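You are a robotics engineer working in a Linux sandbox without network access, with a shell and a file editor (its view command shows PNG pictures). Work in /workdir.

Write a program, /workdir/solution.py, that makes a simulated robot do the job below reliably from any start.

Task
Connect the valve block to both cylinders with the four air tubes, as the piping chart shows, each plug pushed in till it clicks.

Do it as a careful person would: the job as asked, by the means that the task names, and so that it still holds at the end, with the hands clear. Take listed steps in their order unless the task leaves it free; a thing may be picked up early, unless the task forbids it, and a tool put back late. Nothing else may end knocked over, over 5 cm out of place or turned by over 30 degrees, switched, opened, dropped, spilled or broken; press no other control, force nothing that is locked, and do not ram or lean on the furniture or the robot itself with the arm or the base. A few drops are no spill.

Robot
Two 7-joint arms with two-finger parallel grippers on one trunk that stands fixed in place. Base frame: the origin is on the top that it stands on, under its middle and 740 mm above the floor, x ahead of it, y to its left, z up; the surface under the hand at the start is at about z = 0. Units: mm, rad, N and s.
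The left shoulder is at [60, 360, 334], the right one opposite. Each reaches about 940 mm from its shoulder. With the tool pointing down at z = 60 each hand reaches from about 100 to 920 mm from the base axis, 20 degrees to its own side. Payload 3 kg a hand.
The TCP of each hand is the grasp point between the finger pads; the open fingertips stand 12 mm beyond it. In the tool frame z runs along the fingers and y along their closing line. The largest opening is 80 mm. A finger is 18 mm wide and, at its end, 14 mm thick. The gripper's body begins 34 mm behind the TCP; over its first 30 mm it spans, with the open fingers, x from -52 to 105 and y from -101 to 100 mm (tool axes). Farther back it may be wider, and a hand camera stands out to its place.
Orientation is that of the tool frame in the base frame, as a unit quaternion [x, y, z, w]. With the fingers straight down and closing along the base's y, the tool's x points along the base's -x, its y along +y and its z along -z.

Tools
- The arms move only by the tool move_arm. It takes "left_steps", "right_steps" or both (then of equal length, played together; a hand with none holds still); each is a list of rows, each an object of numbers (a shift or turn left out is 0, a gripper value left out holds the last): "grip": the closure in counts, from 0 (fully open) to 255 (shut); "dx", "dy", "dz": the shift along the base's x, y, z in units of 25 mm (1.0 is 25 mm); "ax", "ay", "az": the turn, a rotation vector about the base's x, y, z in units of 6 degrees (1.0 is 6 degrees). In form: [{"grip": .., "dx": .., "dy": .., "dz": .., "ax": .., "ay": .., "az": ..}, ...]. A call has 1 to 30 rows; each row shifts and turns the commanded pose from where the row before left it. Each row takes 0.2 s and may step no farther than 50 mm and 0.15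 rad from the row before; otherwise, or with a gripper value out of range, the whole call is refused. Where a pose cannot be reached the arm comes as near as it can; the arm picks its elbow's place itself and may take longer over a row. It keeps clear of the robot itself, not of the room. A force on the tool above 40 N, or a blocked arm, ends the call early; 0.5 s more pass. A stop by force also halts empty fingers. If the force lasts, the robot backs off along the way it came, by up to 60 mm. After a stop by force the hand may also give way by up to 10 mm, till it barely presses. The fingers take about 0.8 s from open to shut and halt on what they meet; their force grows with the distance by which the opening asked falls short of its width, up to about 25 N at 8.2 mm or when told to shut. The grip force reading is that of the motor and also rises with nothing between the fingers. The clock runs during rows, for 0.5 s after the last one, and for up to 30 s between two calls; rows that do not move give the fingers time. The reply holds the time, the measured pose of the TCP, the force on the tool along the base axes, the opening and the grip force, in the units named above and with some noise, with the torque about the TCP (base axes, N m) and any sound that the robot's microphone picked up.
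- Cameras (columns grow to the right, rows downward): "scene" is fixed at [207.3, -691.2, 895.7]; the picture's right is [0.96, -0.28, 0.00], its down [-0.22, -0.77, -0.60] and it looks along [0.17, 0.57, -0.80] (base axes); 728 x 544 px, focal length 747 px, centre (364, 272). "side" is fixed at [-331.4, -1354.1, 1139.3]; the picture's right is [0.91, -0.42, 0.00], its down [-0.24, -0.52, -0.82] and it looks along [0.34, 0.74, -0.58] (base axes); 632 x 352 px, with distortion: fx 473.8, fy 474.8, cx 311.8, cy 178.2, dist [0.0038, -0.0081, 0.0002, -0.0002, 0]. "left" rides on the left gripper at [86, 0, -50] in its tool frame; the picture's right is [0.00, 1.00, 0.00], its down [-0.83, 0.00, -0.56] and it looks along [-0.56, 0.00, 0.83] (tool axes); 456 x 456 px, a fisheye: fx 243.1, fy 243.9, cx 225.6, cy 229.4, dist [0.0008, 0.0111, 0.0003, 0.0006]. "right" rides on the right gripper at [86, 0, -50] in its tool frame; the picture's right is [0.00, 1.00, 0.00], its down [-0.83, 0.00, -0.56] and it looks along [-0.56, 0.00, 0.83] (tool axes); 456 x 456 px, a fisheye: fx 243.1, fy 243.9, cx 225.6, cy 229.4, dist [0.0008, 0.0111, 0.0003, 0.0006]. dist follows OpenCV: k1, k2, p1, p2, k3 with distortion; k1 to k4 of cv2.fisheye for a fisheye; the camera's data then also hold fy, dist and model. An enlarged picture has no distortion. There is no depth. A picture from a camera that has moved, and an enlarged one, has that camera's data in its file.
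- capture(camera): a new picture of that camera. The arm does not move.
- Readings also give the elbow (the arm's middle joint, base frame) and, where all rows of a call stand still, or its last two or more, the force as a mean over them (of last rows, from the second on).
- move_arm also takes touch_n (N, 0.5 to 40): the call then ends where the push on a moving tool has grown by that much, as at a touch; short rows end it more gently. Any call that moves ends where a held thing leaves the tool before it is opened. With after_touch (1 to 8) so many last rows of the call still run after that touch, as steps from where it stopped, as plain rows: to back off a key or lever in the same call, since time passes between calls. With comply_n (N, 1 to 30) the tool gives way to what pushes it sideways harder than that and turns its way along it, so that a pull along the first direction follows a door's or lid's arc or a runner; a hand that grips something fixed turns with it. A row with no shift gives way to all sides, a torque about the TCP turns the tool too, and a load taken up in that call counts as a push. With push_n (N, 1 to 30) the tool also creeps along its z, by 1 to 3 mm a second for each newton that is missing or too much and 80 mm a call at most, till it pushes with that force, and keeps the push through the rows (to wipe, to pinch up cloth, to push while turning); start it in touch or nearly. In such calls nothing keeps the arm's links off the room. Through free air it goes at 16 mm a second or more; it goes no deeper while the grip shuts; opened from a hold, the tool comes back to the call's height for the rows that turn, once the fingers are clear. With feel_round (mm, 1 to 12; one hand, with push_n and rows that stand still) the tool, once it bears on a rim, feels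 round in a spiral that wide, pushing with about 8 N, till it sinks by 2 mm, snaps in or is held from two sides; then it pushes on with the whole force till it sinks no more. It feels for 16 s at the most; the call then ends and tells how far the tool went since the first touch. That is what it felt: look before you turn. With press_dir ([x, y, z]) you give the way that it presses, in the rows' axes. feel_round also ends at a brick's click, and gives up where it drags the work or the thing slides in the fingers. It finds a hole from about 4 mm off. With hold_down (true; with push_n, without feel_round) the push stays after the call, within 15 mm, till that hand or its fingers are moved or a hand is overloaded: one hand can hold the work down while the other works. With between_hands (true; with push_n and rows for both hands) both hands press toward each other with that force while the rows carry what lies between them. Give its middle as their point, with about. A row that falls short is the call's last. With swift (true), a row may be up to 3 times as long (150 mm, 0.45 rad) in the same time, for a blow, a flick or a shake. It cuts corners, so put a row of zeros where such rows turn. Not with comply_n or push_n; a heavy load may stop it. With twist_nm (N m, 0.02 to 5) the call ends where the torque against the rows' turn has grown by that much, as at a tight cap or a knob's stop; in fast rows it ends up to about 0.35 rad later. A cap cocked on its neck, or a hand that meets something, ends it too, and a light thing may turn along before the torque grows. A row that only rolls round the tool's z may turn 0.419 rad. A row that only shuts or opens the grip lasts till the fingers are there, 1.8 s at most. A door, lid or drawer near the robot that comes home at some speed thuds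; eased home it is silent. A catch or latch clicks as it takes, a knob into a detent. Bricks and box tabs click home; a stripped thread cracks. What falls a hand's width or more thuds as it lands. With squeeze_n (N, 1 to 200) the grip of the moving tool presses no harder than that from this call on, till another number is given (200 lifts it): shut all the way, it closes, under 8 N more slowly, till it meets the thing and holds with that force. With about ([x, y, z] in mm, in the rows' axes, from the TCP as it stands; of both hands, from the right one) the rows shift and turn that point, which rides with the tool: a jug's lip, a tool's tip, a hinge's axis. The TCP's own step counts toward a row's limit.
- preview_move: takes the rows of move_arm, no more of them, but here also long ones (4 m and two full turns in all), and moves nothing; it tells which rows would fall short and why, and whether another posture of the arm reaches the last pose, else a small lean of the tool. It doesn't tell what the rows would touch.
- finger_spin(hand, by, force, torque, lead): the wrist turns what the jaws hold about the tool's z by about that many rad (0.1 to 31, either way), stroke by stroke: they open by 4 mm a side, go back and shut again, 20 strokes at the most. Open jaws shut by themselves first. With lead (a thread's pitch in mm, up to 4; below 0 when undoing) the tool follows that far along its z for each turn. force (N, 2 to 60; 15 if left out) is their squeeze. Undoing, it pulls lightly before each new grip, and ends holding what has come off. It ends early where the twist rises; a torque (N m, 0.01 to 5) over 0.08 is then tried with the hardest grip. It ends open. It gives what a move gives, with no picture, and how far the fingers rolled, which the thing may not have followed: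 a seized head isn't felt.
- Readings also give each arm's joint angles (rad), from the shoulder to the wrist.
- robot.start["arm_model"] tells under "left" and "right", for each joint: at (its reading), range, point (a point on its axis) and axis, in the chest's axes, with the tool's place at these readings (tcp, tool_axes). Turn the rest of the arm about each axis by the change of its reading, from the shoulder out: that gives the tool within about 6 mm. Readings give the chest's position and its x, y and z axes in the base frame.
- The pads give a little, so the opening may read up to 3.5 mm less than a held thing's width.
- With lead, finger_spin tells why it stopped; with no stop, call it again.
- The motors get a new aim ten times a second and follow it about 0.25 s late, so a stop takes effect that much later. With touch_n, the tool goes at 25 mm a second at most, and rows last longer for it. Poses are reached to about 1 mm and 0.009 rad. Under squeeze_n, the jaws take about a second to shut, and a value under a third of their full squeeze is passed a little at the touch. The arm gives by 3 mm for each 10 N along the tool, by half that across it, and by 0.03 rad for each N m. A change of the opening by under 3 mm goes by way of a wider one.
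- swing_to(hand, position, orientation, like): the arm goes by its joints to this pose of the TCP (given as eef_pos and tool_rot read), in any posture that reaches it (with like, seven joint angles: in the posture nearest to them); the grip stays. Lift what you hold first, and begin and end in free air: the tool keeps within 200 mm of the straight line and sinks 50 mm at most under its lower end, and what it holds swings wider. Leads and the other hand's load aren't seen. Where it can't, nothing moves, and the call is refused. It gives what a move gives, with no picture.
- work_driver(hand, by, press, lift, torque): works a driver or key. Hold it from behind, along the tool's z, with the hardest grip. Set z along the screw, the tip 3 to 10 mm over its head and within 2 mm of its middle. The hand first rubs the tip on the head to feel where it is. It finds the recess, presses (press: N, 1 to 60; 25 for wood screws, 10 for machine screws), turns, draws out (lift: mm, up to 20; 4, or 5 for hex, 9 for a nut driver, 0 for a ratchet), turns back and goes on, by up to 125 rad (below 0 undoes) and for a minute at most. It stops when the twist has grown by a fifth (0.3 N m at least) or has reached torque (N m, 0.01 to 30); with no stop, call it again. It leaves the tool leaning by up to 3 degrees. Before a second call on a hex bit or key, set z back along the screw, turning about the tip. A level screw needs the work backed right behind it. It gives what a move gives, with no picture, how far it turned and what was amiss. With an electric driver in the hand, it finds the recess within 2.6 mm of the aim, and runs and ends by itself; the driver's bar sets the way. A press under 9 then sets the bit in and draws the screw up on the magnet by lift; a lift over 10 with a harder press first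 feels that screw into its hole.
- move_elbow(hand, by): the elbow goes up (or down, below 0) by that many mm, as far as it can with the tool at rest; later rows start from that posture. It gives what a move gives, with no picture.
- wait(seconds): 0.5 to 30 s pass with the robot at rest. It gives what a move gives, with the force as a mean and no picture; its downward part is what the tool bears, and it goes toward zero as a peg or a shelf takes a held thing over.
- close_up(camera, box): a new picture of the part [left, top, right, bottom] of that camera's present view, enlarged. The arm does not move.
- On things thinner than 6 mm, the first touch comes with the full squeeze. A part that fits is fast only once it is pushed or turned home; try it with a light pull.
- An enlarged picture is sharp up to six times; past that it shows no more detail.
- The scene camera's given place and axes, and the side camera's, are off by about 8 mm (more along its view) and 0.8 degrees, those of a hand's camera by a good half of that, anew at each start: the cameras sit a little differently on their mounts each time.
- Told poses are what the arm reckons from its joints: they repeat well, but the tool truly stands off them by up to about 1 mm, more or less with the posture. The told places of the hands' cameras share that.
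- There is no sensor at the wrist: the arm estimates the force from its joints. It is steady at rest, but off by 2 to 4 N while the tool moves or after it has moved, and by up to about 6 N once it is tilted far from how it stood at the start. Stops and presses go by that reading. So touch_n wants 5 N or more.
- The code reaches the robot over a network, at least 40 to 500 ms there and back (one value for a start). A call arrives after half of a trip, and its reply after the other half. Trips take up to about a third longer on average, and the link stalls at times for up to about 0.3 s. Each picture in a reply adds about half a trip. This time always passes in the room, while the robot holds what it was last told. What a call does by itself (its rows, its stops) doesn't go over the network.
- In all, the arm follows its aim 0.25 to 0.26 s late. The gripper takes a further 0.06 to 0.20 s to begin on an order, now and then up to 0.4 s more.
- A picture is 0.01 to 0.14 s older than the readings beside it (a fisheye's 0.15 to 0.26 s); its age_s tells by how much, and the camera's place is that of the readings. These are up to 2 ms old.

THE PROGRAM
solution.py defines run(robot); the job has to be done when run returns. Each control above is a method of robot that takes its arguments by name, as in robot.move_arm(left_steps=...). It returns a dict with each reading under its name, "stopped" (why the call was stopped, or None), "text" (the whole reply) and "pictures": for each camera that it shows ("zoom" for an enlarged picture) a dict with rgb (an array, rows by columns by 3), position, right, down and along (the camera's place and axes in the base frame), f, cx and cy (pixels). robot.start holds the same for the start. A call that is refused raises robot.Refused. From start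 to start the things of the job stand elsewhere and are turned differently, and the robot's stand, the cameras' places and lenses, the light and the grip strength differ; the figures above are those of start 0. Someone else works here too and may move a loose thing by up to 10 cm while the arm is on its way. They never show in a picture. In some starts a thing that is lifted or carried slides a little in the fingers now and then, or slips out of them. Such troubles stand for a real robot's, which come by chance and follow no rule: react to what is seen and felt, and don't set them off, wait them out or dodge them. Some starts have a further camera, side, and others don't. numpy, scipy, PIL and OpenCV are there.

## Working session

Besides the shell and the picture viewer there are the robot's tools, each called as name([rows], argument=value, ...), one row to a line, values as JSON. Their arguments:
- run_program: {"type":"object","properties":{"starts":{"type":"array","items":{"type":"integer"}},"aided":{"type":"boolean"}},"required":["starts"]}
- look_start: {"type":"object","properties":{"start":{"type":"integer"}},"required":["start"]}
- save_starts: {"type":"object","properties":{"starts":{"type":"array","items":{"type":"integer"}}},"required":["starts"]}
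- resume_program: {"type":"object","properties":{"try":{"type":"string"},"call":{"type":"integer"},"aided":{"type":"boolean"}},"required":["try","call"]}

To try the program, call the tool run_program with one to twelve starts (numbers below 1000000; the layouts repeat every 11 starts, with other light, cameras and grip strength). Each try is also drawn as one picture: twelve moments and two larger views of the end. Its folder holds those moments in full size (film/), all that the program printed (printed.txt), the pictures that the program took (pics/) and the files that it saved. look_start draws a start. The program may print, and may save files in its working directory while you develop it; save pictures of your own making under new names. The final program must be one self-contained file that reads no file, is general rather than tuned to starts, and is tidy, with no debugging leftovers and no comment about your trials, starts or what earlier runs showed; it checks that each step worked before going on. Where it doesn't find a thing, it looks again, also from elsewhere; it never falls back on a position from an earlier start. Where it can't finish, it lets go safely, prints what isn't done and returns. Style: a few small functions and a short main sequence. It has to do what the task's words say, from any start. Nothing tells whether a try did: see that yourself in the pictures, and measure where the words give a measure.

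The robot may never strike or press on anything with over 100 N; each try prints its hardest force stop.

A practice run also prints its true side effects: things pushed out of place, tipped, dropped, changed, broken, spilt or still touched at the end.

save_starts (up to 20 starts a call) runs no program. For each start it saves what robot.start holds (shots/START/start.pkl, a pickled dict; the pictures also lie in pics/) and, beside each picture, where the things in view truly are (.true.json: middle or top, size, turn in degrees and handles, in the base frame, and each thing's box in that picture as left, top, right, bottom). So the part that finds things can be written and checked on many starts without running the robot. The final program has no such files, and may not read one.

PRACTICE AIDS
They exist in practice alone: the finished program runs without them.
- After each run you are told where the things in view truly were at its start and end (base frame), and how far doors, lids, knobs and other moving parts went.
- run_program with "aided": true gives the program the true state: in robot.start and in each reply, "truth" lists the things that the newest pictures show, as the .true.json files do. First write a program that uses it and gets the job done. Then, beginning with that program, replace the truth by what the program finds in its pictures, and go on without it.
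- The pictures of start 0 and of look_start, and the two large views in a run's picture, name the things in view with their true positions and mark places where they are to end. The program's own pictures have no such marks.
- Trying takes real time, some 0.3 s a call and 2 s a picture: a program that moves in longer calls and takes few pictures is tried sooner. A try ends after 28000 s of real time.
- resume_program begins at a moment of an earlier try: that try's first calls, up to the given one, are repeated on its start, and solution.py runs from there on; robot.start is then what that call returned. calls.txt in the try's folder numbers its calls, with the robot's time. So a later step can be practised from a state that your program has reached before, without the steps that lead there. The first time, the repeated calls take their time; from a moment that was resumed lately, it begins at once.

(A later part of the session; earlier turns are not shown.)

```bash
cd /workdir && cat src/g_act.py; cat dev/wrap.py
```

```text
# ---------------------------------------------------------------- looking

SURVEY = ([25, 75, 225, 275], [127, 75, 327, 275], [226, 75, 426, 275])
AIM = [128, 72, 328, 272]


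def stand_back(arm):
    here = arm.pose()
    arm.go(*[raised(p, max(p[2], here[2])) for p in way_to(here)[::-1]])
    arm.to_lookout()


def locate_block(arm):
    """Find the ports, and with them how this arm's camera sits. Gives whether that worked."""
    for aside in (0, -60, 60):
        arm.go(LOOK + [0, aside, 0, 0, 0])
        views = [arm.view()]
        block = find_block(views[0])
        if block:
            x, y = min(block.middle[0] - 75, 300), block.middle[1] / 2
            for place in ([x - 20, y, 190, 0, 0], [x, y + 70, 130, -35, 0],
                          [x, y, 110, 0, PITCH], [x, y - 70, 130, 35, 0]):
                arm.go(np.array(place))
                views.append(arm.view())
            stand_back(arm)
            fit = calibrate([view.picture for view in views], block)
            if fit:
                arm.block, arm.mount = fit
                return True
    return False


def survey(arm, plugged, aside):
    """A map of the table and the tubes on it, seen from the lookout or from beside it."""
    if aside:
        arm.go(LOOK + [0, aside, 0, 0, 0])
    views = [arm.view(box) for box in SURVEY]
    table = Map(views, arm.block, 6, (-60, -500), (arm.block.middle[0] + 30, 380))
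    tubes = [tube for colour in ("blue", "black") for tube in
             find_tubes(table, arm.block, colour, [port for port in sorted(plugged) if COLOUR[port] == colour])]
    return table, tubes


def aim(arm, move):
    """Look again from over a grip. Gives the grip put right, or None if the tube isn't there."""
    grip, ahead = move.grip, heading(move.grip[3])
    spot = grip[:3] * [1, 1, 0] + (7 if move.kind == "plug" else 4) * UP
    near = Map([arm.view(AIM)], arm.block, spot[2], spot[:2] - 75, spot[:2] + 75)
    if move.kind == "plug":
        for end in near.plugs(move.colour, near.open):
            shift, turn = end.rear + ON_PLUG * heading(end.yaw) - spot, wrap(end.yaw - grip[3])
            if end.score > 0.35 and np.linalg.norm(shift) < 14 and abs(turn) < 25:
                return grip + [*shift, turn, 0]
        return None
    aside, turn = (a.reshape(-1, 1) for a in np.meshgrid(np.arange(-9, 9.1, 0.5), np.arange(-20, 21, 4)))
    shifts = aside * np.cross(UP, ahead)
    lines = spot + shifts[:, None] + np.arange(-10, 11, 2)[:, None] * heading(grip[3] + turn)
    near.layers["soft"] = blur(near.layers[move.colour], 2)
    fit = near.at("soft", lines).mean(1) - 0.005 * abs(aside[:, 0])
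    return grip + [*shifts[fit.argmax()], 0, 0] if fit.max() > 0.4 else None


# ---------------------------------------------------------------- handling tubes

WIDTHS = {"plug": (12, 17.5), "tube": (2.5, 8)}


def holding(arm, kind):
    return WIDTHS[kind][0] < arm.read("opening") < WIDTHS[kind][1]


def lower(arm, grip):
    """Bring the fingers down to a grip, feeling for what is in the way. Gives whether they got there."""
    if arm.go(raised(grip, grip[2] + 25), step=25):
        return False
    if arm.go(grip, step=5, touch_n=8) and arm.pose()[2] > grip[2] + 2:
        arm.go(grip, step=2, touch_n=8)
    return arm.pose()[2] < grip[2] + 2.5


def take(arm, move):
    """Grip a tube. Gives the pose at which the fingers have it, or None."""
    if arm.go(*way_to(move.grip)):
        return None
    arm.grip(OPENING[move.kind])
    grip = aim(arm, move)
    if grip is not None and lower(arm, grip):
        arm.grip(0)
        if holding(arm, move.kind):
            return arm.pose()
        arm.grip(OPENING[move.kind])
    return None


def carry(arm, kind, way):
    """Take what the fingers hold along a way. Gives whether it came to the end of it."""
    if arm.go(*way[:-1], step=18) or not holding(arm, kind):
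        return False
    arm.go(way[-1], step=5, touch_n=10)
    return holding(arm, kind) and arm.pose()[2] < way[-1][2] + 12


def put_back(arm, kind, way):
    """Go back along a way, as far as the fingers have come, and let go where it began."""
    if holding(arm, kind):
        here = np.linalg.norm(np.array(way)[1:, :3] - arm.pose()[:3], axis=1).argmin() + 1
        carry(arm, kind, way[here:0:-1] + [way[0] + [0, 0, 3, 0, 0]])
    arm.grip(OPENING[kind])


def rake(arm, move):
    """Draw a tube away from the block with the shut fingers."""
    if not arm.go(*way_to(move.grip)):
        arm.grip(0)
        lower(arm, move.grip)
        if arm.pose()[2] < move.grip[2] + 4:
            arm.go(move.way[0], step=5, touch_n=12)


def press(arm, port, grip):
    """Push the held plug toward its seat. Gives whether it clicked."""
    arm.heard("snap")
    arm.go(at_port(arm.block, port, 13, grip), step=2, touch_n=24)
    return arm.heard("snap")


def regrip(arm, port, grip):
    """Take hold of the plug that is in a port. Gives whether there is one."""
    arm.grip(OPENING["plug"])
    arm.go(at_port(arm.block, port, 27, grip), step=5, touch_n=10)
    arm.grip(0)
    return holding(arm, "plug")


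def push_home(arm, port, grip):
    """Push the held plug into its port, feeling for the hole if it meets the rim. Gives whether it clicked."""
    arm.go(at_port(arm.block, port, 48, grip), step=5)
    if press(arm, port, grip):
        return True
    if arm.block.local(arm.pose()[:3])[0] < -27:
        arm.run([row()] * 3, push_n=22, feel_round=6, press_dir=arm.block.inward.tolist())
        if arm.heard("snap"):
            return True
    in_hole = arm.block.local(arm.pose()[:3])[0] > -27
    return in_hole and any(regrip(arm, port, grip) and press(arm, port, grip) for _ in range(2))


def leave_port(arm, port, grip):
    arm.grip(OPENING["plug"] + 2)
    arm.go(at_port(arm.block, port, 33, grip), step=5)


def perform(arm, move):
    """Make a move. Gives whether it went as meant."""
    if move.kind == "rake":
        rake(arm, move)
        return False
    grip = take(arm, move)
    if grip is None:
        return False
    done = carry(arm, move.kind, move.way)
    if done and move.port:
        done = push_home(arm, move.port, grip)
        if done:
            leave_port(arm, move.port, grip)
            return True
        arm.go(move.way[-1], step=5)
    if done:
        arm.grip(OPENING[move.kind] + 2)
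    else:
        put_back(arm, move.kind, [grip] + move.way)
    return done


def still_home(arm, port):
    """Feel for the plug in a port and press it in again. Gives whether it is there."""
    pitch = PITCH * (arm.side * arm.block.port(port)[1] > -315)
    grip = on_table(0 * UP, 0, pitch)
    seat = at_port(arm.block, port, 27, grip)
    arm.go(raised(seat, 130))
    arm.grip(OPENING["plug"])
    there = lower(arm, seat) and regrip(arm, port, grip)
    if there:
        press(arm, port, grip)
        leave_port(arm, port, grip)
    arm.go(raised(arm.pose(), 130))
    return there


# ---------------------------------------------------------------- the job

class Job:
    def __init__(self, robot):
        self.arms = {side: Arm(robot, side) for side in (1, -1)}
        self.arm = None         # the one at work; the other is parked
        self.plugged = set()
        self.setbacks = []      # (pose, cost) of grips that were out of reach or came to nothing

    def use(self, side):
        if self.arm is not self.arms[side]:
            if self.arm:
                self.arm.park()
            self.arm = self.arms[side]
            self.arm.to_lookout()
        return self.arm

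    def get_ready(self):
        for arm in self.arms.values():
            arm.park()
        return all(locate_block(self.use(side)) for side in (1, -1))

    def choose(self, table, tubes):
        """The best move whose whole way an arm can go, with that arm at hand, or None."""
        for _ in range(6):
            planner = Planner(table, self.arm.block, tubes, self.setbacks)
            for move in map(planner.move, planner.best_steps()[:25]):
                arm, approach = self.use(arm_for(move.grip).item()), way_to(move.grip) + [move.grip]
                if arm.can_reach(*approach, *move.way):
                    return move
                if not arm.can_reach(*approach):
                    self.setbacks.append((move.grip, NEVER))
                    break
            else:
                return None
        return None

    def check_ports(self):
        """After the sound of a plug coming out, find out which ones are still in."""
        while any([arm.heard("pop") for arm in self.arms.values()]):
            arm = self.use(1)
            self.plugged = {port for port in sorted(self.plugged, key=PORTS.get) if still_home(arm, port)}
            stand_back(arm)

    def connect(self):
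        """Look, make the best move, and so on till all the ports are filled."""
        views = itertools.cycle((70, -70, 35, -35))
        for _ in range(45):
            table, tubes = survey(self.arm, self.plugged, 0)
            if len(tubes) < len(CHART):
                table, tubes = survey(self.arm, self.plugged, next(views))
            if len(self.plugged) == len(PORTS):
                return
            move = self.choose(table, tubes) or self.choose(*survey(self.arm, self.plugged, next(views)))
            if not move:
                return
            if not perform(self.arm, move):
                self.setbacks.append((move.grip, 1.0))
            elif move.port:
                self.plugged.add(move.port)
            stand_back(self.arm)
            self.check_ports()


def run(robot):
    job = Job(robot)
    if job.get_ready():
        job.connect()
    job.arm.park()
    missing = [port for port in PORTS if port not in job.plugged]
    print("Not done: no plug in " + ", ".join(missing) if missing else "All four tubes are connected.")
# ===== practice-only wrapper =====
import pickle,time,traceback
np.set_printoptions(precision=1,suppress=True,linewidth=200)
_log=open('log.txt','a'); _n=[0]; _J=[None]; _last={}; _t0=time.time()
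def log(*a):
    print('%6.1f'%_last.get('t',0),*a,file=_log,flush=True)
def _wrap(cls,name,post=None,pre=None):
    f=globals()[name] if cls is None else getattr(cls,name)
    def g(*a,**k):
        if pre: pre(*a,**k)
        r=f(*a,**k)
        if post: post(r,*a,**k)
        return r
    if cls is None: globals()[name]=g
    else: setattr(cls,name,g)
_mapinit=Map.__init__
def _mi(self,views,*a): _mapinit(self,views,*a); self.views=views; _last['map']=self
Map.__init__=_mi
def _call(r,s,control,**k):
    if r.get('truth') is not None and r.get('pictures'): _last['truth']=r.get('truth')
    if r.get('time_s') is not None: _last['t']=r['time_s']
    if control=='preview_move': _last['preview']=r['text']; return
    h=r.get('heard'); st=r.get('stopped')
    if h or (st and 'as much as was asked' not in st):
        log('       ',control,'heard',h,'stop',st and st[:130],np.array(r.get(s.name+'_eef_pos',[])),{a:b for a,b in k.items() if 'steps' not in a and control=='move_arm'})
_wrap(Arm,'call',_call)
def _survey(r,arm,plugged,aside):
    table,tubes=r; _n[0]+=1; _last['table'],_last['tubes']=r
    cv2.imwrite('m%02d.jpg'%_n[0],draw_map(table.views,table,tubes))
    pickle.dump(dict(pics=[v.picture for v in table.views],mount=arm.mount,block=arm.block.pose,plugged=set(plugged),truth=_last.get('truth'),setbacks=list(_J[0].setbacks)),open('m%02d.pkl'%_n[0],'wb'))
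    log('#%d'%_n[0],arm.name,aside or '','cpu %.0f'%time.process_time(),' | '.join(t.colour[:3]+str(i)+' '+' '.join('-' if not e else e.port or '(%d,%d,%d)'%(*e.rear[:2],e.yaw) for e in t.ends) for i,t in enumerate(tubes)))
    if _n[0]>MAXN or time.time()-_t0>3000: raise KeyboardInterrupt
_wrap(None,'survey',_survey)
_wrap(Job,'get_ready',pre=lambda s:_J.__setitem__(0,s))
_wrap(None,'locate_block',lambda r,a:log('block',a.name,r and a.block.pose))
def _mv(m,P,s): _last['step']=s
_wrap(Planner,'move',_mv)
def _perf(arm,m):
    s=_last['step']; tb=_last['tubes'][s.number]
    kind='FINISH' if len(s.after.ports)==2 else 'START' if m.port else 'RAKE' if m.kind=='rake' else 'BEND' if tb.ports else 'RELAY'
    log('  ',kind,m.colour[:3]+str(s.number),'c%.1f'%s.cost,m.kind,AT[s.hold],m.grip.round().astype(int),m.port or '','->',*['(%d,%d,%d)'%(*e.rear[:2],e.yaw) for e in s.after.ends if not e.port])
    t=_last['table']; cv2.imwrite('m%02d.jpg'%_n[0],draw_map(t.views,t,_last['tubes'],[[m.grip[:3]]+[p[:3] for p in m.way],s.after.points[::3]]))
_wrap(None,'perform',lambda r,a,m:r or m.kind=='rake' or log('     FAILED',a.pose(),a.read('opening')),_perf)
def _aim(r,arm,h):
    m=_last['map']; ex=[]
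    if r is not None:
        u,n=heading(r[3]),heading(r[3]+90); w=OPENING[h.kind]/2
        ex=[[r[:3]+a*u+sg*b*n for a,b in ((-6,w),(12,w),(12,w+14),(-6,w+14),(-6,w))] for sg in (1,-1)]
    cv2.imwrite('a%02d.jpg'%_n[0],draw_map(m.views,m,[],ex,2.5))
    pickle.dump(dict(pics=[v.picture for v in m.views],mount=arm.mount,block=arm.block.pose,truth=_last.get('truth'),move=tuple(h)),open('a%02d.pkl'%_n[0],'wb'))
    if r is None or abs(r-h.grip).max()>4: log('     aim',None if r is None else r-h.grip)
_wrap(None,'aim',_aim)
_wrap(None,'lower',lambda r,a,g:r or log('     lower failed',a.pose(),g))
def _hand(a,tag):
    if not INHAND: return
    pic=a.view([176,280,276,380]).picture; p=a.pose()
    cv2.imwrite('%s%02d.jpg'%(tag,_n[0]),pic['rgb'][::-1,::-1,::-1])
    T=[t for t in _last.get('truth') or [] if 'tube plug' in t['name']]; rel=None
    if T:
        t=min(T,key=lambda t:np.linalg.norm(np.array(t['centre'])-p[:3])); d=np.array(t['centre'])-p[:3]
        rel=(np.array([d@heading(p[3]),d@heading(p[3]+90),d[2]]),t.get('tilt'),round(t['centre'][2]))
    pickle.dump(dict(pic=pic,mount=a.mount,pose=p,rel=rel,block=a.block.pose),open('%s%02d.pkl'%(tag,_n[0]),'wb'))
    log('     inhand',rel)
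_wrap(None,'take',lambda r,a,m:r is None and log('     take failed op',a.read('opening'),'z %.1f'%a.pose()[2]))
_wrap(None,'carry',lambda r,a,k,w:r or log('     carry failed op',a.read('opening'),a.pose()))
_wrap(None,'push_home',None,lambda a,p,g:_hand(a,'p'))
_wrap(None,'press',lambda r,a,p,g:log('     press',p,r,a.block.local(a.pose()[:3])-[0,PORTS[p],0],a.read('ft_force')))
_wrap(None,'regrip',lambda r,a,p,g:log('     regrip',p,r,a.read('opening')))
_wrap(Arm,'can_reach',lambda r,s,*p:r or log('     unreachable',s.name,len(p),p[2].round(),p[-1].round(),_last['preview'][:150].replace('\n',' ')))
_main=run
def run(robot):
    try: _main(robot)
    except KeyboardInterrupt: log('CAP')
    except Exception:
        log(traceback.format_exc()); raise
    log('END plugged',len(_J[0].plugged),'real %.0f'%(time.time()-_t0))
```

```bash
cd /workdir && cat src/b_cam.py src/c_map.py
```

```text
# ---------------------------------------------------------------- cameras and the block

class View:
    """A picture and its camera, corrected by the error of its mount (shift, turn)."""

    def __init__(self, picture, mount=np.zeros(6)):
        self.picture = picture
        axes = np.array([picture[k] for k in ("right", "down", "along")], float)
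        self.position = np.asarray(picture["position"], float) + mount[:3] @ axes
        self.axes = Rotation.from_rotvec(mount[3:]).as_matrix() @ axes

    def pixel(self, points):
        p = self.picture
        c = (points - self.position) @ self.axes.T
        if p.get("model") == "fisheye":
            r = np.maximum(np.hypot(c[..., 0], c[..., 1]), 1e-9)
            a = np.arctan2(r, c[..., 2])
            scale = a * np.polyval([*p["dist"][::-1], 1], a * a) / r
        else:
            scale = 1 / np.maximum(c[..., 2], 1e-3)
        return np.stack([p["cx"] + p["f"] * c[..., 0] * scale,
                         p["cy"] + p.get("fy", p["f"]) * c[..., 1] * scale], -1)

    def sample(self, points):
        """Colours at a grid of points, and how far inside the picture each one lies."""
        uv = self.pixel(points).astype(np.float32)
        rgb = np.asarray(self.picture["rgb"], np.float32)
        size = np.array(rgb.shape[1::-1]) - 1
        inside = np.minimum(uv, size - uv).min(-1)
        colours = cv2.remap(rgb, uv[..., 0], uv[..., 1], cv2.INTER_LINEAR,
                            borderMode=cv2.BORDER_REPLICATE)
        return colours + 4, inside

    def onto(self, points, z):
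        """Where the lines of sight through these points meet the height z."""
        rays = points - self.position
        return self.position + rays * (z - self.position[2]) / rays[..., 2:]


class Block:
    """The face with the eight ports: the middle of their row, and the way into them."""

    def __init__(self, pose):
        self.pose = np.array(pose, float)
        self.middle, self.yaw = self.pose[:3], self.pose[3]
        self.inward, self.left = heading(self.yaw), heading(self.yaw + 90)

    def port(self, name):
        return self.middle + PORTS[name] * self.left

    def collar(self, name):
        """Where the collar of a plug that is home in this port ends."""
        return self.port(name) - 33 * self.inward

    def local(self, points):
        """Depth behind the face, place along it and height over the table."""
        d = points - self.middle
        return np.stack([d @ self.inward, d @ self.left, d[..., 2] + PORT_HEIGHT], -1)


def grid(xs, ys, z):
    return np.stack(np.broadcast_arrays(xs[:, None], ys[None, :], float(z)), -1)


def blur(image, sigma):
    return cv2.GaussianBlur(image, (0, 0), sigma)


def blueness(rgb):
    return np.log(rgb[..., 2] / rgb[..., 0])


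def radius_map(half, step=1.0):
    span = np.arange(-half, half + step / 2, step)
    return np.hypot(*np.meshgrid(span, span))


def find_block(view):
    """The pose at which all eight ports fall on blue spots, or None."""
    xs, ys = np.arange(150.0, 560), np.arange(-600.0, 600)
    blue = blur(blueness(view.sample(grid(xs, ys, PORT_HEIGHT))[0]), 3)
    around = cv2.dilate(blue, (np.abs(radius_map(17) - 16) < 1).astype(np.uint8))
    spots = cv2.dilate(np.clip(blue - around, 0, 0.2), np.ones((5, 5)))
    best, pose = 0.7, None
    for yaw in np.arange(-30, 30.5, 0.5):
        shifts = [np.round(-s * heading(yaw + 90)[:2]).astype(int) for s in PORTS.values()]
        total = blur(sum(np.roll(spots, shift, (0, 1)) for shift in shifts), 1.5)
        i, j = np.unravel_index(total.argmax(), total.shape)
        if total[i, j] > best:
            best, pose = total[i, j], [xs[i], ys[j], PORT_HEIGHT, yaw]
    return pose and Block(pose)


def find_ring(view, block, name, reach):
    """The pixel at the middle of a port's blue ring, or None where it isn't seen."""
    step = 0.4
    span = np.arange(-12 - reach, 12 + reach + step / 2, step)
    patch = block.port(name) + span[:, None, None] * UP + span[None, :, None] * block.left
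    rgb, inside = view.sample(patch)
    ring = blur((np.abs(radius_map(12, step) - 6) < 2.6).astype(np.float32), 1.2 / step)
    match = cv2.matchTemplate(blur(blueness(rgb), 1), ring, cv2.TM_CCOEFF_NORMED)
    i, j = np.unravel_index(match.argmax(), match.shape)
    if inside.min() < 0 or match[i, j] < 0.7 or min(i, j) == 0 or max(i, j) == len(match) - 1:
        return None
    weight = np.maximum(match - 0.93 * match[i, j], 0)
    middle = len(ring) // 2
    centres = patch[middle:middle + len(match), middle:middle + len(match)]
    return view.pixel((centres * weight[..., None]).sum((0, 1)) / weight.sum())


def calibrate(pictures, block):
    """Fit the block's pose and the camera's mount to the rings seen from several sides."""
    mount = np.zeros(6)
    for reach in (14, 4):
        seen = [(p, name, find_ring(View(p, mount), block, name, reach))
                for p in pictures for name in PORTS]
        seen = [s for s in seen if s[2] is not None]
        if len(seen) < 14:
            return None

        def misfit(x):
            pixels = [View(p, x[4:]).pixel(Block(x[:4]).port(n)) - uv for p, n, uv in seen]
            return np.r_[np.ravel(pixels) / 0.4, x[4:7] / 5, x[7:] / 0.012, (x[2] - PORT_HEIGHT) / 0.5]

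        x = least_squares(misfit, np.r_[block.pose, mount], loss="soft_l1", x_scale="jac").x
        block, mount = Block(x[:4]), x[4:]
    if np.median(np.abs(misfit(x))) > 2:
        return None
    return block, mount


# ---------------------------------------------------------------- plugs and tubes

TUBE_LENGTH = 372.0     # between the collars
STRIDE = 4.0            # step in following a tube
LAST = 46               # a tube is kept as the points 0 to LAST
SHARE = np.linspace(0, 1, LAST + 1)


def ramp(value, low, high):
    return np.clip((value - low) / (high - low), 0, 1)


class Map:
    """What lies at height z, seen from above, at one pixel a millimetre."""

    def __init__(self, views, block, z, low, high):
        self.eye, self.low, self.z = views[0], np.array(low, float), z
        self.points = grid(np.arange(low[0], high[0]), np.arange(low[1], high[1]), z)
        tone = np.zeros(self.points.shape[:2] + (2,), np.float32)
        best = np.zeros(tone.shape[:2])
        for view in views:
            rgb, inside = view.sample(self.points)
            part = np.stack([np.log(rgb.mean(-1)), blueness(rgb)], -1)
            warm = (inside > 0) & (part[..., 1] < np.percentile(part[inside > 0, 1], 50))
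            tone[inside > best] = (part - np.median(part[warm], 0))[inside > best]
            best = np.maximum(best, inside)
        self.seen = best > 0
        place = block.local(self.points)
        self.open = (place[..., 0] < -7) | (np.abs(place[..., 1]) > 255)
        table = (self.seen & (np.abs(blur(tone[..., 1], 2)) < 0.15)).astype(np.float32)
        tone -= blur(tone * table[..., None], 20) / (blur(table, 20)[..., None] + 0.02)
        light, blue = np.moveaxis(blur(tone, 0.8), -1, 0)
        self.layers = {"brass": ramp(-blue, 0.2, 0.4), "blue": ramp(blue, 0.6, 1.0),
                       "filled": np.maximum(ramp(blue, 0.06, 0.24), ramp(-light, 0.5, 0.8))}
        self.layers["black"] = (ramp(-light, 0.2, 0.5) * ramp(blue, 0.0, 0.15)
                                * (1 - self.layers["blue"]))
        self.layers["filled"][~self.seen] = 1

    def at(self, layer, points):
        return map_coordinates(self.layers[layer], np.moveaxis(points[..., :2] - self.low, -1, 0),
                               order=1, mode="nearest")

    def plug_score(self, colour, rear, yaw):
        """How well a plug fits whose collar ends at rear and whose tip points along yaw."""
        along, across = heading(yaw)[..., None, :], heading(yaw + 90)[..., None, :]

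        def mean(layer, ahead, aside):
            s, t = np.array(list(itertools.product(ahead, aside))).T[..., None]
            return self.at(layer, rear[..., None, :] + s * along + t * across).mean(-1)

        def flanks(layer, ahead, aside):
            a, b = mean(layer, ahead, [aside]), mean(layer, ahead, [-aside])
            return 0.7 * np.minimum(a, b) + 0.3 * np.maximum(a, b)

        collar = mean(colour, (2, 6, 10), (-4.5, -1.5, 1.5, 4.5))
        body = mean("filled", (16, 22, 28), (-4.5, 0, 4.5))
        neck = mean(colour, (-4, -9, -14), (-1.5, 1.5)) - flanks(colour, (-3, -6, -9), 5.5)
        stem = mean("filled", (36, 41), (0,)) - flanks("filled", (38, 43, 48), 7)
        metal = 1 - mean(colour, (15, 19, 24), (-3, 0, 3))
        alone = 1 - flanks("filled", (6, 16, 26), 11)
        return collar * body * (0.3 * neck + 0.15 * stem + 0.35 * metal + 0.2 * alone)

    def refine(self, colour, rear, yaw):
        for step in (2, 1, 0.4):
            moves = np.array(list(itertools.product((-2, -1, 0, 1, 2), repeat=3))) * step
            rears, yaws = rear + moves * [1, 1, 0], yaw + 2 * moves[:, 2]
            scores = self.plug_score(colour, rears, yaws)
            weight = np.maximum(scores - scores.max() + 0.02, 0)
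            rear, yaw = np.average(rears, 0, weight), np.average(yaws, 0, weight)
        return End(rear, yaw, scores.max())

    def plugs(self, colour, allowed):
        """The likeliest loose plugs of one colour, best first."""
        cores = blur(self.layers[colour], 3)
        peaks = (cores > 0.55) & (cores > cv2.dilate(cores, np.ones((9, 9))) - 0.04) & allowed
        middles = self.points[::2, ::2][peaks[::2, ::2]][:, None]
        yaws = np.arange(0.0, 360, 10) + np.zeros(middles.shape[:1] + (1,))
        rears = middles - 6 * heading(yaws)
        scores = self.plug_score(colour, rears, yaws)
        found = []
        while len(found) < 10 and scores.size and scores.max() > 0.2:
            best = np.unravel_index(scores.argmax(), scores.shape)
            found.append(self.refine(colour, rears[best], yaws[best]))
            scores[(np.linalg.norm(rears - found[-1].rear, axis=-1) < 14)
                   & (np.abs(wrap(yaws - found[-1].yaw)) < 75)] = 0
            scores[best] = 0
        return found

    def trace(self, colour, start, ends):
        """Follow a tube from one end. Gives {end reached or None: (cost, points)}."""
        turns = np.array([0, -3, 3, -7, 7, -13, 13.0])
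        place, yaw, cost = start.rear[None], np.array([start.yaw + 180.0]), np.zeros(1)
        history, arrivals = [], {}

        def arrive(end, costs):
            i = costs.argmin()
            if costs[i] < arrivals.get(end, (1e3,))[0]:
                arrivals[end] = costs[i], len(history), i

        for n in range(1, int(1.2 * TUBE_LENGTH / STRIDE)):
            parent = np.repeat(np.arange(len(yaw)), len(turns))
            turn = np.tile(turns, len(yaw))
            yaw = yaw[parent] + turn
            place = place[parent] + STRIDE * heading(yaw - turn / 2)
            cost = cost[parent] + (turn / 9) ** 2 + self.at("off " + colour, place)
            order = np.argsort(cost)
            cell = np.round(np.c_[place[order, :2] / 1.5, yaw[order] % 360 / 6]) @ [1e6, 1e2, 1]
            keep = order[np.sort(np.unique(cell, return_index=True)[1])[:1200]]
            place, yaw, cost = place[keep], yaw[keep], cost[keep]
            history.append((place, parent[keep]))
            for end in [None, *ends] if n * STRIDE > 0.8 * TUBE_LENGTH else []:
                raised = sum(bool(e and e.port) for e in (start, end))
                length = ((n * STRIDE - TUBE_LENGTH * (1 + 0.045 * raised)) / (9 + 4 * raised)) ** 2
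                if end is None:
                    arrive(None, cost + 20 * length)
                elif end is not start:
                    miss = np.linalg.norm(place - end.rear, axis=-1)
                    arrive(end, cost + length + (miss / 3) ** 2 + (wrap(yaw - end.yaw) / 15) ** 2)
        paths = {}
        for end, (total, n, i) in arrivals.items():
            points = []
            for places, parents in history[:n][::-1]:
                points.append(places[i])
                i = parents[i]
            paths[end] = total, np.array([start.rear, *points[::-1]])
        return paths


class End:
    """A tube's plug: where its collar ends, the way it points, and the port that it is in."""

    def __init__(self, rear, yaw, score=1.0, port=None):
        self.rear, self.yaw, self.score, self.port = rear, wrap(yaw), score, port


class Tube:
    """A tube's middle line from its first end to its second, a loose one first. A hidden end is None."""

    def __init__(self, ends, points, colour=None, eye=None):
        if ends[0] and ends[0].port:
            ends, points = ends[::-1], points[::-1]
        self.ends, self.colour = ends, colour
        self.ports = [e.port for e in ends if e and e.port]
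        along = np.linspace(0, 1, len(points))
        self.points = np.stack([np.interp(SHARE, along, c) for c in points.T], -1)
        heights = (3 + 0 * SHARE, 24 - 21 * np.cos(np.pi * ramp(SHARE, 0.15, 1)),
                   PORT_HEIGHT - 10 * np.sin(np.pi * SHARE))[len(self.ports)]
        if eye:
            self.points = eye.onto(self.points, heights[:, None])
        self.points[:, 2] = heights
        balls = [np.c_[self.points, 3 + 0 * SHARE]]
        for end in filter(None, ends):
            middles = end.rear + np.outer([6, 13, 20, 26, 38, 45], heading(end.yaw))
            balls.append(np.c_[middles, [7, 8, 8, 8, 3, 3]])
        if len(self.ports) == 2:
            inside = (self.points + self.points[::-1])[:LAST // 2 - 3:2] / 2
            balls.append(np.c_[inside, np.full(len(inside), 15)])
        self.balls = np.concatenate(balls)      # x, y, z and radius; they also fill a loop


def find_tubes(table, block, colour, plugged):
    """The two tubes of one colour that together explain the map best."""
    bulky = cv2.morphologyEx(table.layers["filled"] * table.open, cv2.MORPH_OPEN, np.ones((31, 31)))
    own = blur(table.layers[colour] * (1 - bulky) * table.open, 1)
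    table.layers["off " + colour] = (1 - own) * (3 - 2.2 * table.layers["filled"]) + 2 * ~table.open
    fixed = [End(table.eye.onto(block.collar(p), table.z), block.yaw, port=p) for p in plugged]
    ends = fixed + [e for e in table.plugs(colour, table.open & (bulky < 0.7))
                    if all(np.linalg.norm(e.rear - f.rear) > 16 for f in fixed)]
    options = []
    for start in ends:
        for end, (cost, points) in table.trace(colour, start, ends).items():
            gain = sum(200 if e.port else 60 * (e.score - 0.15) for e in (start, end) if e)
            options.append((cost - gain, [start, end], points))

    def joint_cost(pair):
        (cost_a, ends_a, a), (cost_b, ends_b, b) = pair
        return cost_a + cost_b + 1.5 * (cdist(a, b).min(1) < 3).sum()

    pairs = [(a, b) for a, b in itertools.combinations(options, 2)
             if not any(e and e in b[1] for e in a[1])]
    best = min(pairs, key=joint_cost) if pairs else sorted(options, key=lambda o: o[0])[:1]
    for end in fixed:
        end.rear = block.collar(end.port)
    return [Tube(ends, points, colour, table.eye) for cost, ends, points in best if cost < 40]
```

```bash
cd /workdir && cat runs/022_start10/log.txt; cat runs/022_start4/log.txt
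```

```text
  31.8 block left [325.6 -40.3  44.9   0.1]
  63.3 block right [325.3 -39.7  45.7   0.1]
  63.3 #1 right  cpu 9 blu0 (46,171,93) (74,-197,-87) | blu1 (100,206,106) (201,-150,-74) | bla2 (195,-300,-102) (273,61,80) | bla3 (172,167,95) (294,-183,-55)
  84.6    RELAY bla2 c1.7 tube 10 [ 216 -224   13 -112    0]  -> (140,-196,-88) (130,175,91)
 129.2 #2 left  cpu 19 blu0 (47,171,95) (75,-198,-87) | blu1 (202,-151,-74) (100,205,105) | bla2 (309,-170,-74) (183,175,115) | bla3 (153,178,88) (136,-191,-94)
 129.2    START bla3 c0.1 plug 46 [ 136 -203   16  -94   20] STOPPER IN -> (183,51,71)
 173.6      inhand (array([ 8.3,  0.3, -8.9]), 90, 45)
 180.4         move_arm heard snap stop None [ 309.1 -236.2   54. ] {'touch_n': 24}
 180.4      press STOPPER IN True [-16.9   0.1  54.1] [-10.6   5.3   1.3]
 190.7 #3 left  cpu 28 blu0 (75,-197,-87) (47,172,95) | blu1 (202,-151,-74) (101,206,105) | bla2 (157,53,80) STOPPER IN | bla3 (309,-170,-74) (183,175,115)
 210.6    BEND bla2 c2.6 tube 18 [158 -98  13  98   0]  -> (183,51,71)
 220.9      lower failed [157.8 -99.1 128.9  98.4   0. ] [157.2 -98.2  13.3  98.3   0. ]
 220.9      take failed op 13.7 z 128.9
 220.9      FAILED [157.8 -99.1 128.9  98.4   0. ] 13.7
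 228.8 #4 right  cpu 36 blu0 (202,-151,-74) (100,206,105) | blu1 (74,-197,-88) (46,171,94) | bla2 (156,53,80) STOPPER IN | bla3 (309,-170,-74) (182,176,116)
 228.8    BEND bla2 c2.1 tube 16 [156 -83  13  96   0]  -> (183,51,71)
 249.2      lower failed [154.8 -82.9  70.5  95.5  -0.2] [154.7 -83.2  13.3  95.6   0. ]
 249.2      take failed op 13.7 z 70.5
 249.2      FAILED [154.8 -82.9  70.5  95.5  -0.2] 13.7
 257.9 #5 right  cpu 44 blu0 (46,171,93) (74,-198,-87) | blu1 (201,-150,-75) (100,205,105) | bla2 (156,54,80) STOPPER IN | bla3 (309,-170,-75) (182,176,116)
 276.4    RELAY blu0 c1.0 plug 46 [  75 -210   16  -88   20]  -> (80,-196,-93) (100,175,86)
 288.2         move_arm heard None stop stopped in row 4 (left hand): the arm was blocked (arm near the robot's body); the commanded pose is now the measured one [  75.4 -209.4   29.1] {'touch_n': 8}
 316.6         move_arm heard None stop stopped in row 15 (left hand): the arm was blocked (arm near the robot's body); the commanded pose is now the measured one [  80.  -207.8   46.7] {'touch_n': 10}
 316.6      carry failed op 14.8 [  80.  -207.8   46.7  -93.5   20. ]
 317.8         move_arm heard None stop stopped in row 2 (left hand): the arm was blocked (arm near the robot's body); the commanded pose is now the measured one [  80.  -207.7   46.5] {}
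 317.8      carry failed op 14.8 [  80.  -207.7   46.5  -93.5   20. ]
 319.2      FAILED [  79.9 -207.7   46.5  -93.5   20. ] 21.8
 327.4 #6 left  cpu 52 blu0 (100,206,106) (202,-150,-74) | blu1 (83,-198,-91) (86,173,91) | bla2 (183,175,115) (309,-170,-74) | bla3 (165,51,90) STOPPER IN
 347.1    RELAY blu0 c1.8 tube 8 [119 145  13 106   0]  -> (120,196,91) (130,-175,-88)
 391.2 #7 right  cpu 60 blu0 (86,173,90) (82,-197,-92) | blu1 (155,-174,-83) (120,193,94) | bla2 (157,43,85) STOPPER IN | bla3 (182,176,116) (309,-170,-74)
 391.2    RELAY bla3 c1.1 tube 2 [190 163  13 117   0]  -> (175,196,93) (199,-175,-86)
 446.3 #8 right  cpu 70 blu0 (82,-197,-91) (85,173,89) | blu1 (120,193,94) (155,-176,-82) | bla2 (154,50,86) STOPPER IN | bla3 (171,-176,-84) (176,195,88)
 446.3    BEND bla2 c9.2 plug 0 [155  62  13  87   0]  -> (208,50,63)
 462.5      aim [ 7.1 -3.3  0.  12.   0. ]
 468.8      lower failed [162.5  59.3  26.3  98.9   0. ] [162.2  59.2  13.3  98.8   0. ]
 468.8      take failed op 22.2 z 26.3
 468.8      FAILED [162.5  59.3  26.3  98.9   0. ] 22.2
 476.0 #9 right  cpu 78 blu0 (86,173,90) (82,-197,-92) | blu1 (120,193,94) (155,-176,-82) | bla2 (154,50,87) STOPPER IN | bla3 (171,-177,-83) (177,194,89)
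 496.0    RELAY blu0 c1.3 tube 40 [  84 -149   13  -95    0]  -> (80,-196,-108) (200,156,71)
 541.4 #10 left  cpu 87 blu0 (222,145,62) (82,-198,-106) | blu1 (121,193,95) (156,-175,-83) | bla2 (155,50,88) STOPPER IN | bla3 (171,-173,-83) (178,194,89)
 541.4    RELAY blu0 c1.1 plug 46 [  79 -209   16 -107   20]  -> (60,-196,-112) (200,148,67)
 600.0 #11 left  cpu 96 blu0 (61,-196,-113) (202,146,70) | blu1 (121,193,95) (156,-175,-82) | bla2 (164,9,103) STOPPER IN | bla3 (177,195,89) (171,-173,-83)
 619.4    RELAY bla3 c1.3 plug 0 [178 207  16  90  20]  -> (60,196,105) (159,-162,-74)
 665.6 #12 right  cpu 103 blu0 (128,-210,-109) (221,146,78) | blu1 (120,194,95) (153,-175,-84) | bla2 (153,50,89) STOPPER IN | bla3 (58,200,104) (150,-111,-56)
 685.0    RELAY blu0 c1.8 plug 0 [ 124 -222   16 -110   20]  -> (80,-196,-102) (160,167,77)
 732.3 #13 left  cpu 113 blu0 (82,-195,-106) (180,163,75) | blu1 (121,194,95) (154,-175,-83) | bla2 (290,6,-45) (21,254,144) | bla3 (150,-21,95) STOPPER IN
 732.3    RELAY blu0 c1.1 plug 0 [  80 -207   16 -107   20]  -> (60,-196,-96) (100,173,83)
 794.4 #14 left  cpu 123 blu0 (97,167,90) (66,-202,-104) | blu1 (120,193,95) (153,-176,-82) | bla2 (154,48,88) STOPPER IN | bla3 (17,252,128) (287,2,-41)
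 814.9    RAKE bla3 c4.1 rake 38 [253  49  16 180 -38]  -> (16,254,120) (219,3,-44)
 842.6 #15 right  cpu 132 blu0 (153,-175,-83) (119,194,91) | blu1 (63,-187,-94) (62,187,93) | bla2 (212,-8,-55) - | bla3 (150,44,87) STOPPER IN
 842.6    RELAY blu0 c1.4 plug 46 [119 206  16  92  20]  -> (140,196,99) (199,-171,-80)
 898.8 #16 right  cpu 140 blu0 (56,-183,-90) - | blu1 (154,-174,-85) (139,195,92) | bla2 (148,43,99) STOPPER IN | bla3 (112,-64,-67) -
 898.8    RELAY blu1 c1.0 plug 46 [139 207  16  93  20]  -> (205,196,89) (200,-175,-90)
 952.7 #17 right  cpu 147 blu0 (205,197,84) (153,-170,-94) | blu1 (29,156,104) (55,-184,-93) | bla2 (148,45,87) STOPPER IN | bla3 (112,-64,-68) -
 971.2    RELAY bla3 c11.2 plug 0 [116 -76  13 -69   0]  -> (205,-196,-78) (130,168,101)
 984.0      lower failed [118.4 -79.4  18.  -68.2   0.3] [118.6 -79.1  13.3 -68.3   0. ]
 984.0      take failed op 22.2 z 18.0
 984.0      FAILED [118.4 -79.4  18.  -68.2   0.3] 22.2
 990.6 #18 left  cpu 154 blu0 (150,-171,-93) (205,196,83) | blu1 (29,155,104) (55,-186,-93) | bla2 (148,43,89) STOPPER IN | bla3 (111,-62,-68) -
1008.8    RELAY blu0 c1.0 plug 46 [207 208  16  84  20]  -> (205,196,89) (200,-175,-90)
1053.1 #19 right  cpu 161 blu0 (151,-167,-94) (205,198,85) | blu1 (29,154,103) (56,-184,-90) | bla2 (146,45,89) STOPPER IN | bla3 (112,-64,-68) -
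1071.4    RELAY bla3 c10.5 plug 0 [116 -75  13 -69   0]  -> (205,-196,-83) (160,173,96)
1114.8 #20 left  cpu 169 blu0 (205,199,84) (152,-167,-97) | blu1 (28,182,101) (55,-186,-92) | bla2 (144,42,90) STOPPER IN | bla3 (183,-193,-89) (136,165,101)
1134.6    RELAY blu0 c1.2 plug 0 [207 211  16  85  20]  -> (80,196,93) (100,-175,-86)
1181.2 #21 right  cpu 178 blu0 (78,197,94) (106,-171,-84) | blu1 (29,180,100) (55,-184,-92) | bla2 (128,176,90) (151,-196,-80) | bla3 (142,42,92) STOPPER IN
1181.2 CAP
1181.2 END plugged 1 real 1871
  24.9 block left [325.3 -39.3  45.2  -0. ]
  50.0 block right [324.3 -39.6  46.    0.1]
  50.0 #1 right  cpu 8 blu0 (177,-317,-106) (276,40,78) | blu1 (184,-204,-85) (154,166,93) | bla2 (133,-249,-79) (59,112,104) | bla3 (223,109,75) (243,-256,-75)
  67.1    RELAY bla2 c1.3 tube 12 [ 120 -154   13  -86    0]  -> (120,-196,-86) (99,175,93)
 104.4 #2 left  cpu 17 blu0 (278,41,78) (177,-315,-106) | blu1 (156,166,94) (185,-203,-86) | bla2 (118,-194,-94) (144,175,104) | bla3 (244,-256,-75) (224,112,76)
 104.4    RELAY blu1 c1.5 tube 40 [ 183 -157   13  -92    0]  -> (60,-196,-96) (100,173,83)
 155.5 #3 left  cpu 25 blu0 (178,-316,-105) (278,41,78) | blu1 (62,-191,-96) (110,175,79) | bla2 (118,-194,-93) (131,175,83) | bla3 (224,110,75) (244,-254,-74)
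 170.9    RAKE bla3 c1.2 rake 5 [234  72  16 180 -38]  -> (177,111,83) (243,-256,-73)
 192.9 #4 right  cpu 34 blu0 (277,41,78) (177,-317,-105) | blu1 (108,174,80) (60,-193,-95) | bla2 (129,173,83) (117,-194,-94) | bla3 (184,108,92) (243,-254,-77)
 211.6    RELAY blu0 c1.8 tube 38 [ 195 -258   16 -110   20]  -> (175,-196,-83) (130,173,96)
 253.2 #5 left  cpu 43 blu0 (174,-189,-84) (130,178,99) | blu1 (107,175,84) (62,-192,-98) | bla2 (259,-242,-94) (205,118,106) | bla3 (140,168,80) (118,-194,-93)
 253.2    START bla3 c0.1 plug 46 [ 118 -206   16  -94   20] STOPPER IN -> (208,50,63)
 292.1      inhand (array([11.8,  0.1, -8.1]), 92, 45)
 297.7         move_arm heard snap stop None [ 306.1 -235.5   53.3] {'touch_n': 24}
 297.7      press STOPPER IN True [-19.2  -0.2  53.1] [-12.3  -1.7  -1.2]
 306.0 #6 left  cpu 51 blu0 (62,-192,-99) (107,175,85) | blu1 (175,-186,-88) (164,182,90) | bla2 (179,31,72) STOPPER IN | bla3 (204,119,110) (259,-245,-94)
 322.8    RELAY bla3 c2.2 tube 4 [217  90  13 113   0]  -> (60,196,105) (159,-162,-74)
 362.7 #7 right  cpu 59 blu0 (105,175,87) (61,-193,-100) | blu1 (162,180,90) (172,-190,-86) | bla2 (177,31,72) STOPPER IN | bla3 (60,202,106) (182,-144,-63)
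 362.7    RELAY blu1 c1.4 tube 6 [164 133  13  91   0]  -> (140,196,88) (130,-175,-91)
 408.5 #8 right  cpu 67 blu0 (105,175,84) (61,-193,-99) | blu1 (149,-177,-89) (139,195,91) | bla2 (168,40,80) STOPPER IN | bla3 (41,183,96) (174,-149,-56)
 408.5    FINISH bla2 c0.7 plug 0 [171  51  16  81  20] 1B ->
 434.1      inhand (array([11.2,  0.2, -6.8]), 93, 49)
 438.4      press 1B False [-34.1   1.1  53.2] [-3.   0.5 -1.1]
 444.0         move_arm heard snap stop stopped in row 3 (right hand): it sank and bears again, or is held from two sides; the commanded pose is now the measured one [306.2 -20.   51.4] {'push_n': 22, 'feel_round': 6, 'press_dir': [0.9999990865398818, 0.0013516358244689984, 0.0]}
 455.0 #9 right  cpu 73 blu0 (61,-193,-100) (105,175,84) | blu1 (142,202,97) (168,-166,-93) | bla2 1B STOPPER IN | bla3 (196,-143,-57) (43,183,100)
 471.7    START blu0 c0.1 plug 0 [  59 -205   16 -101   20] STOPPER OUT -> (207,122,63)
 504.4      inhand (array([ 9.1,  0. , -7.9]), 92, 46)
 510.1         move_arm heard snap stop None [ 308.1 -163.4   52.7] {'touch_n': 24}
 510.1      press STOPPER OUT True [-17.2  -0.1  52.5] [-14.7  -0.8  -1.3]
 522.3 #10 left  cpu 82 blu0 (198,114,63) STOPPER OUT | blu1 (173,-167,-97) (148,203,105) | bla2 1B STOPPER IN | bla3 (101,206,106) (196,-148,-64)
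 538.2    FINISH blu0 c0.3 plug 0 [204 124  16  64  20] 1A ->
 556.3      inhand (array([ 7.6,  0. , -6.2]), 92, 48)
 562.0         move_arm heard snap stop None [308.2  20.   51.2] {'touch_n': 24}
 562.0      press 1A True [-16.   -0.4  50.2] [-10.2   0.2  -9.6]
 571.5 #11 right  cpu 89 blu0 1A STOPPER OUT | blu1 (146,203,105) (172,-167,-97) | bla2 STOPPER IN 1B | bla3 (98,207,106) (187,-127,-73)
 571.5    START blu1 c1.8 plug 0 [143 215  16 105  20] CLAMP OUT -> (121,-195,-88)
 609.7      inhand (array([ 9.1,  0.9, -7.2]), 90, 48)
 615.4         move_arm heard snap stop None [307.6  83.7  52.9] {'touch_n': 24}
 615.4      press CLAMP OUT True [-16.5  -0.7  51.9] [-10.3  -1.9  -2.6]
 624.4 #12 right  cpu 96 blu0 1A STOPPER OUT | blu1 (117,-183,-92) CLAMP OUT | bla2 1B STOPPER IN | bla3 (178,-113,-86) (98,207,106)
 639.1    FINISH blu1 c0.3 plug 0 [ 117 -195   16  -93   20] 2A ->
 648.1         move_arm heard None stop stopped in row 4 (left hand): the arm was blocked (arm near the robot's body); the commanded pose is now the measured one [ 117.7 -195.5   28.5] {'touch_n': 8}
 650.2         move_arm heard None stop stopped in row 8 (left hand): the arm was blocked (arm near the robot's body); the commanded pose is now the measured one [ 117.5 -194.8   17.9] {'touch_n': 8}
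 661.1      inhand (array([ 10. ,  -0.6, -10.5]), 90, 45)
 666.8         move_arm heard snap stop None [307.3 -59.4  55.7] {'touch_n': 24}
 666.8      press 2A True [-18.   -0.1  55.5] [-18.6   1.5   1.6]
 678.1 #13 left  cpu 102 blu0 2A CLAMP OUT | blu1 1A STOPPER OUT | bla2 1B STOPPER IN | bla3 (185,-125,-70) (101,206,106)
 693.5    RELAY bla3 c1.3 plug 46 [ 98 218  16 106  20]  -> (100,196,90) (100,-176,-90)
 726.6         move_arm heard None stop stopped in row 17 (right hand): the arm was blocked (arm near the robot's body); the commanded pose is now the measured one [100.2 207.3  35.6] {'touch_n': 10}
 726.6      carry failed op 14.6 [100.2 207.3  35.6  89.8  20.1]
 727.4         move_arm heard None stop stopped in row 1 (right hand): the arm was blocked (arm near the robot's body); the commanded pose is now the measured one [100.2 207.3  35.6] {}
 727.4      carry failed op 14.6 [100.2 207.3  35.6  89.8  20.1]
 728.6      FAILED [100.2 207.3  35.5  89.8  20.1] 22.6
 735.2 #14 right  cpu 109 blu0 STOPPER OUT 1A | blu1 CLAMP OUT 2A | bla2 STOPPER IN 1B | bla3 (51,-165,-105) (101,199,89)
 750.3      unreachable left 22 [  57. -135.   13.  -99.    0.] [ 103. -164.   17.  -95.    0.] left hand would fall short: row 24 (row 24: the arm would meet the robot's body; short by 22.0 mm and 0.0 rad; another posture of the arm reaches the 
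 750.3      unreachable left 22 [  57. -135.   13.  -99.    0.] [ 100. -164.   17.  -90.    0.] left hand would fall short: row 24 (row 24: the arm would meet the robot's body; short by 35.0 mm and 0.0 rad; another posture of the arm reaches the 
 759.3    START bla3 c1.5 plug 46 [102 211  16  90  20] CLAMP IN -> (104,-118,-93)
 789.5      inhand (array([13. ,  0.4, -8.9]), 90, 46)
 795.1         move_arm heard snap stop None [303.8 156.1  53.9] {'touch_n': 24}
 795.1      press CLAMP IN True [-20.2  -0.3  52.9] [-13.7  -2.3  -1.3]
 803.3 #15 right  cpu 115 blu0 CLAMP OUT 2A | blu1 1A STOPPER OUT | bla2 STOPPER IN 1B | bla3 (84,-97,-105) CLAMP IN
 817.5      unreachable left 8 [ 142.   74.   13. -122.    0.] [ 122.   74.   17. -131.    0.] left hand would fall short: row 20 (row 20: the arm would meet the robot's body; short by 25.0 mm and 0.0 rad; another posture of the arm reaches the 
 817.5      unreachable left 8 [ 142.   74.   13. -122.    0.] [ 118.   80.   17. -136.    0.] left hand would fall short: row 19, 20 (row 19: the arm would meet the robot's body; short by 5.0 mm and 0.0 rad; another posture of the arm reaches t
 817.5      unreachable left 8 [ 142.   74.   13. -122.    0.] [ 118.   80.   17. -136.    0.] left hand would fall short: row 19, 20 (row 19: the arm would meet the robot's body; short by 5.0 mm and 0.0 rad; another posture of the arm reaches t
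 817.5      unreachable left 8 [ 142.   74.   13. -122.    0.] [ 122.   74.   17. -131.    0.] left hand would fall short: row 20 (row 20: the arm would meet the robot's body; short by 25.0 mm and 0.0 rad; another posture of the arm reaches the 
 817.5    BEND bla3 c12.0 tube 22 [ 142   74   13 -122    0]  -> (50,-91,-109)
 833.6         move_arm heard pop stop stopped in row 16 (left hand): the force on the tool passed its limit at 52 N (the readings are from after the stop); the commande [140.5  75.5 158.2] {}
 833.6      carry failed op 4.6 [ 140.5   75.5  158.2 -127.3   -0.6]
 844.1      FAILED [ 143.1   74.2   16.5 -121.8    0. ] 13.8
 862.1      regrip STOPPER IN True 14.6
 864.6      press STOPPER IN False [-21.9  -0.4  52.9] [-18.8   2.2   0. ]
 877.7      regrip STOPPER OUT True 14.6
 880.1      press STOPPER OUT False [-21.4  -0.4  53.2] [-20.    3.4   1. ]
 893.2      regrip 2A True 14.1
 895.4      press 2A False [-20.9  -0.2  53.5] [-19.9   0.3   0.4]
 908.3      regrip 1B True 12.6
 910.2      press 1B False [-26.6  -0.2  53.2] [-0.5 -2.5  0.8]
 922.4      regrip 1A True 12.6
 924.8      press 1A False [-22.9  -0.2  54.4] [ 0.8 -0.2 -0.4]
 937.0      regrip CLAMP OUT True 14.6
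 939.2      press CLAMP OUT False [-19.9  -0.2  53.5] [-20.2   0.5   0.1]
 945.3         move_arm heard None stop stopped in row 3 (left hand): the force on the tool passed its limit at 40 N (the readings are from after the stop); the commanded [312.   71.5  78.5] {}
 955.1      regrip CLAMP IN False 0.0
 964.3 #16 left  cpu 120 blu0 2A CLAMP OUT | blu1 1A STOPPER OUT | bla2 STOPPER IN 1B | bla3 (29,-66,-133) (287,192,41)
 978.5    RELAY bla3 c2.1 tube 32 [200 123  13  35   0]  -> (140,196,83) (99,-173,-96)
1012.7 #17 right  cpu 126 blu0 STOPPER OUT 1A | blu1 CLAMP OUT 2A | bla2 1B STOPPER IN | bla3 (160,-171,-81) (147,191,83)
1012.7    RELAY bla3 c1.3 plug 46 [148 203  16  84  20]  -> (100,196,90) (100,-176,-90)
1058.6 #18 right  cpu 132 blu0 STOPPER OUT 1A | blu1 2A CLAMP OUT | bla2 1B STOPPER IN | bla3 (117,-165,-82) (99,198,87)
1073.5    RELAY bla3 c1.5 tube 6 [ 109 -120   13  -79    0]  -> (100,-196,-90) (100,176,90)
1111.7 #19 left  cpu 138 blu0 2A CLAMP OUT | blu1 1A STOPPER OUT | bla2 STOPPER IN 1B | bla3 (102,-193,-93) (125,171,83)
1111.7    START bla3 c0.0 plug 0 [ 102 -205   16  -94   20] 2B -> (169,188,75)
1148.6      inhand (array([10.3, -0.7, -8.2]), 90, 46)
1154.3         move_arm heard snap stop None [307.4 -99.7  53.6] {'touch_n': 24}
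1154.3      press 2B True [-17.9  -0.4  53.4] [-14.2   0.1   0.7]
1163.0 #20 left  cpu 143 blu0 CLAMP OUT 2A | blu1 1A STOPPER OUT | bla2 (149,164,75) 2B | bla3 1B STOPPER IN
1176.7    FINISH bla2 c0.3 plug 0 [152 176  13  76   0] CLAMP IN ->
1181.6      aim [-3.4  1.3  0.   4.9  0. ]
1195.6      inhand (array([ 9.7,  0.3, -5.6]), 90, 45)
1201.2         move_arm heard snap stop None [306.4 155.9  51.6] {'touch_n': 24}
1201.2      press CLAMP IN True [-17.6  -0.5  50.6] [-9.7 -1.7 -4.9]
1209.1 #21 right  cpu 148 blu0 CLAMP OUT 2A | blu1 1A STOPPER OUT | bla2 2B CLAMP IN | bla3 1B STOPPER IN
1209.1 CAP
1209.1 END plugged 8 real 2002
```

```bash
cd /workdir && cat mont.py; python mont.py v/a.png 4 0.55 runs/022_start10/m{01,02,03,05,06,08,10,11,12,13,14,15}.jpg; python -c "
from PIL import Image; print(Image.open('runs/022_start10/m01.jpg').size, Image.open('v/a.png').size)"
```

```text
import sys,cv2,numpy as np
out=sys.argv[1]; cols=int(sys.argv[2]); sc=float(sys.argv[3]); fs=sys.argv[4:]
ims=[]
for f in fs:
    i=cv2.imread(f)
    if i is None: print('missing',f); continue
    if i.shape[0]==i.shape[1]==456: i=cv2.rotate(i,cv2.ROTATE_180)
    i=cv2.resize(i,None,fx=sc,fy=sc,interpolation=cv2.INTER_CUBIC if sc>1 else cv2.INTER_AREA)
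    cv2.putText(i,f.split('/')[-1][:-4],(4,14),0,0.5,(0,255,255),1); ims.append(i)
H=max(i.shape[0] for i in ims);W=max(i.shape[1] for i in ims)
rows=(len(ims)+cols-1)//cols
M=np.zeros((rows*H,cols*W,3),np.uint8)
for k,i in enumerate(ims): M[k//cols*H:k//cols*H+i.shape[0],k%cols*W:k%cols*W+i.shape[1]]=i
cv2.imwrite(out,M)
(880, 416) (1936, 687)
```

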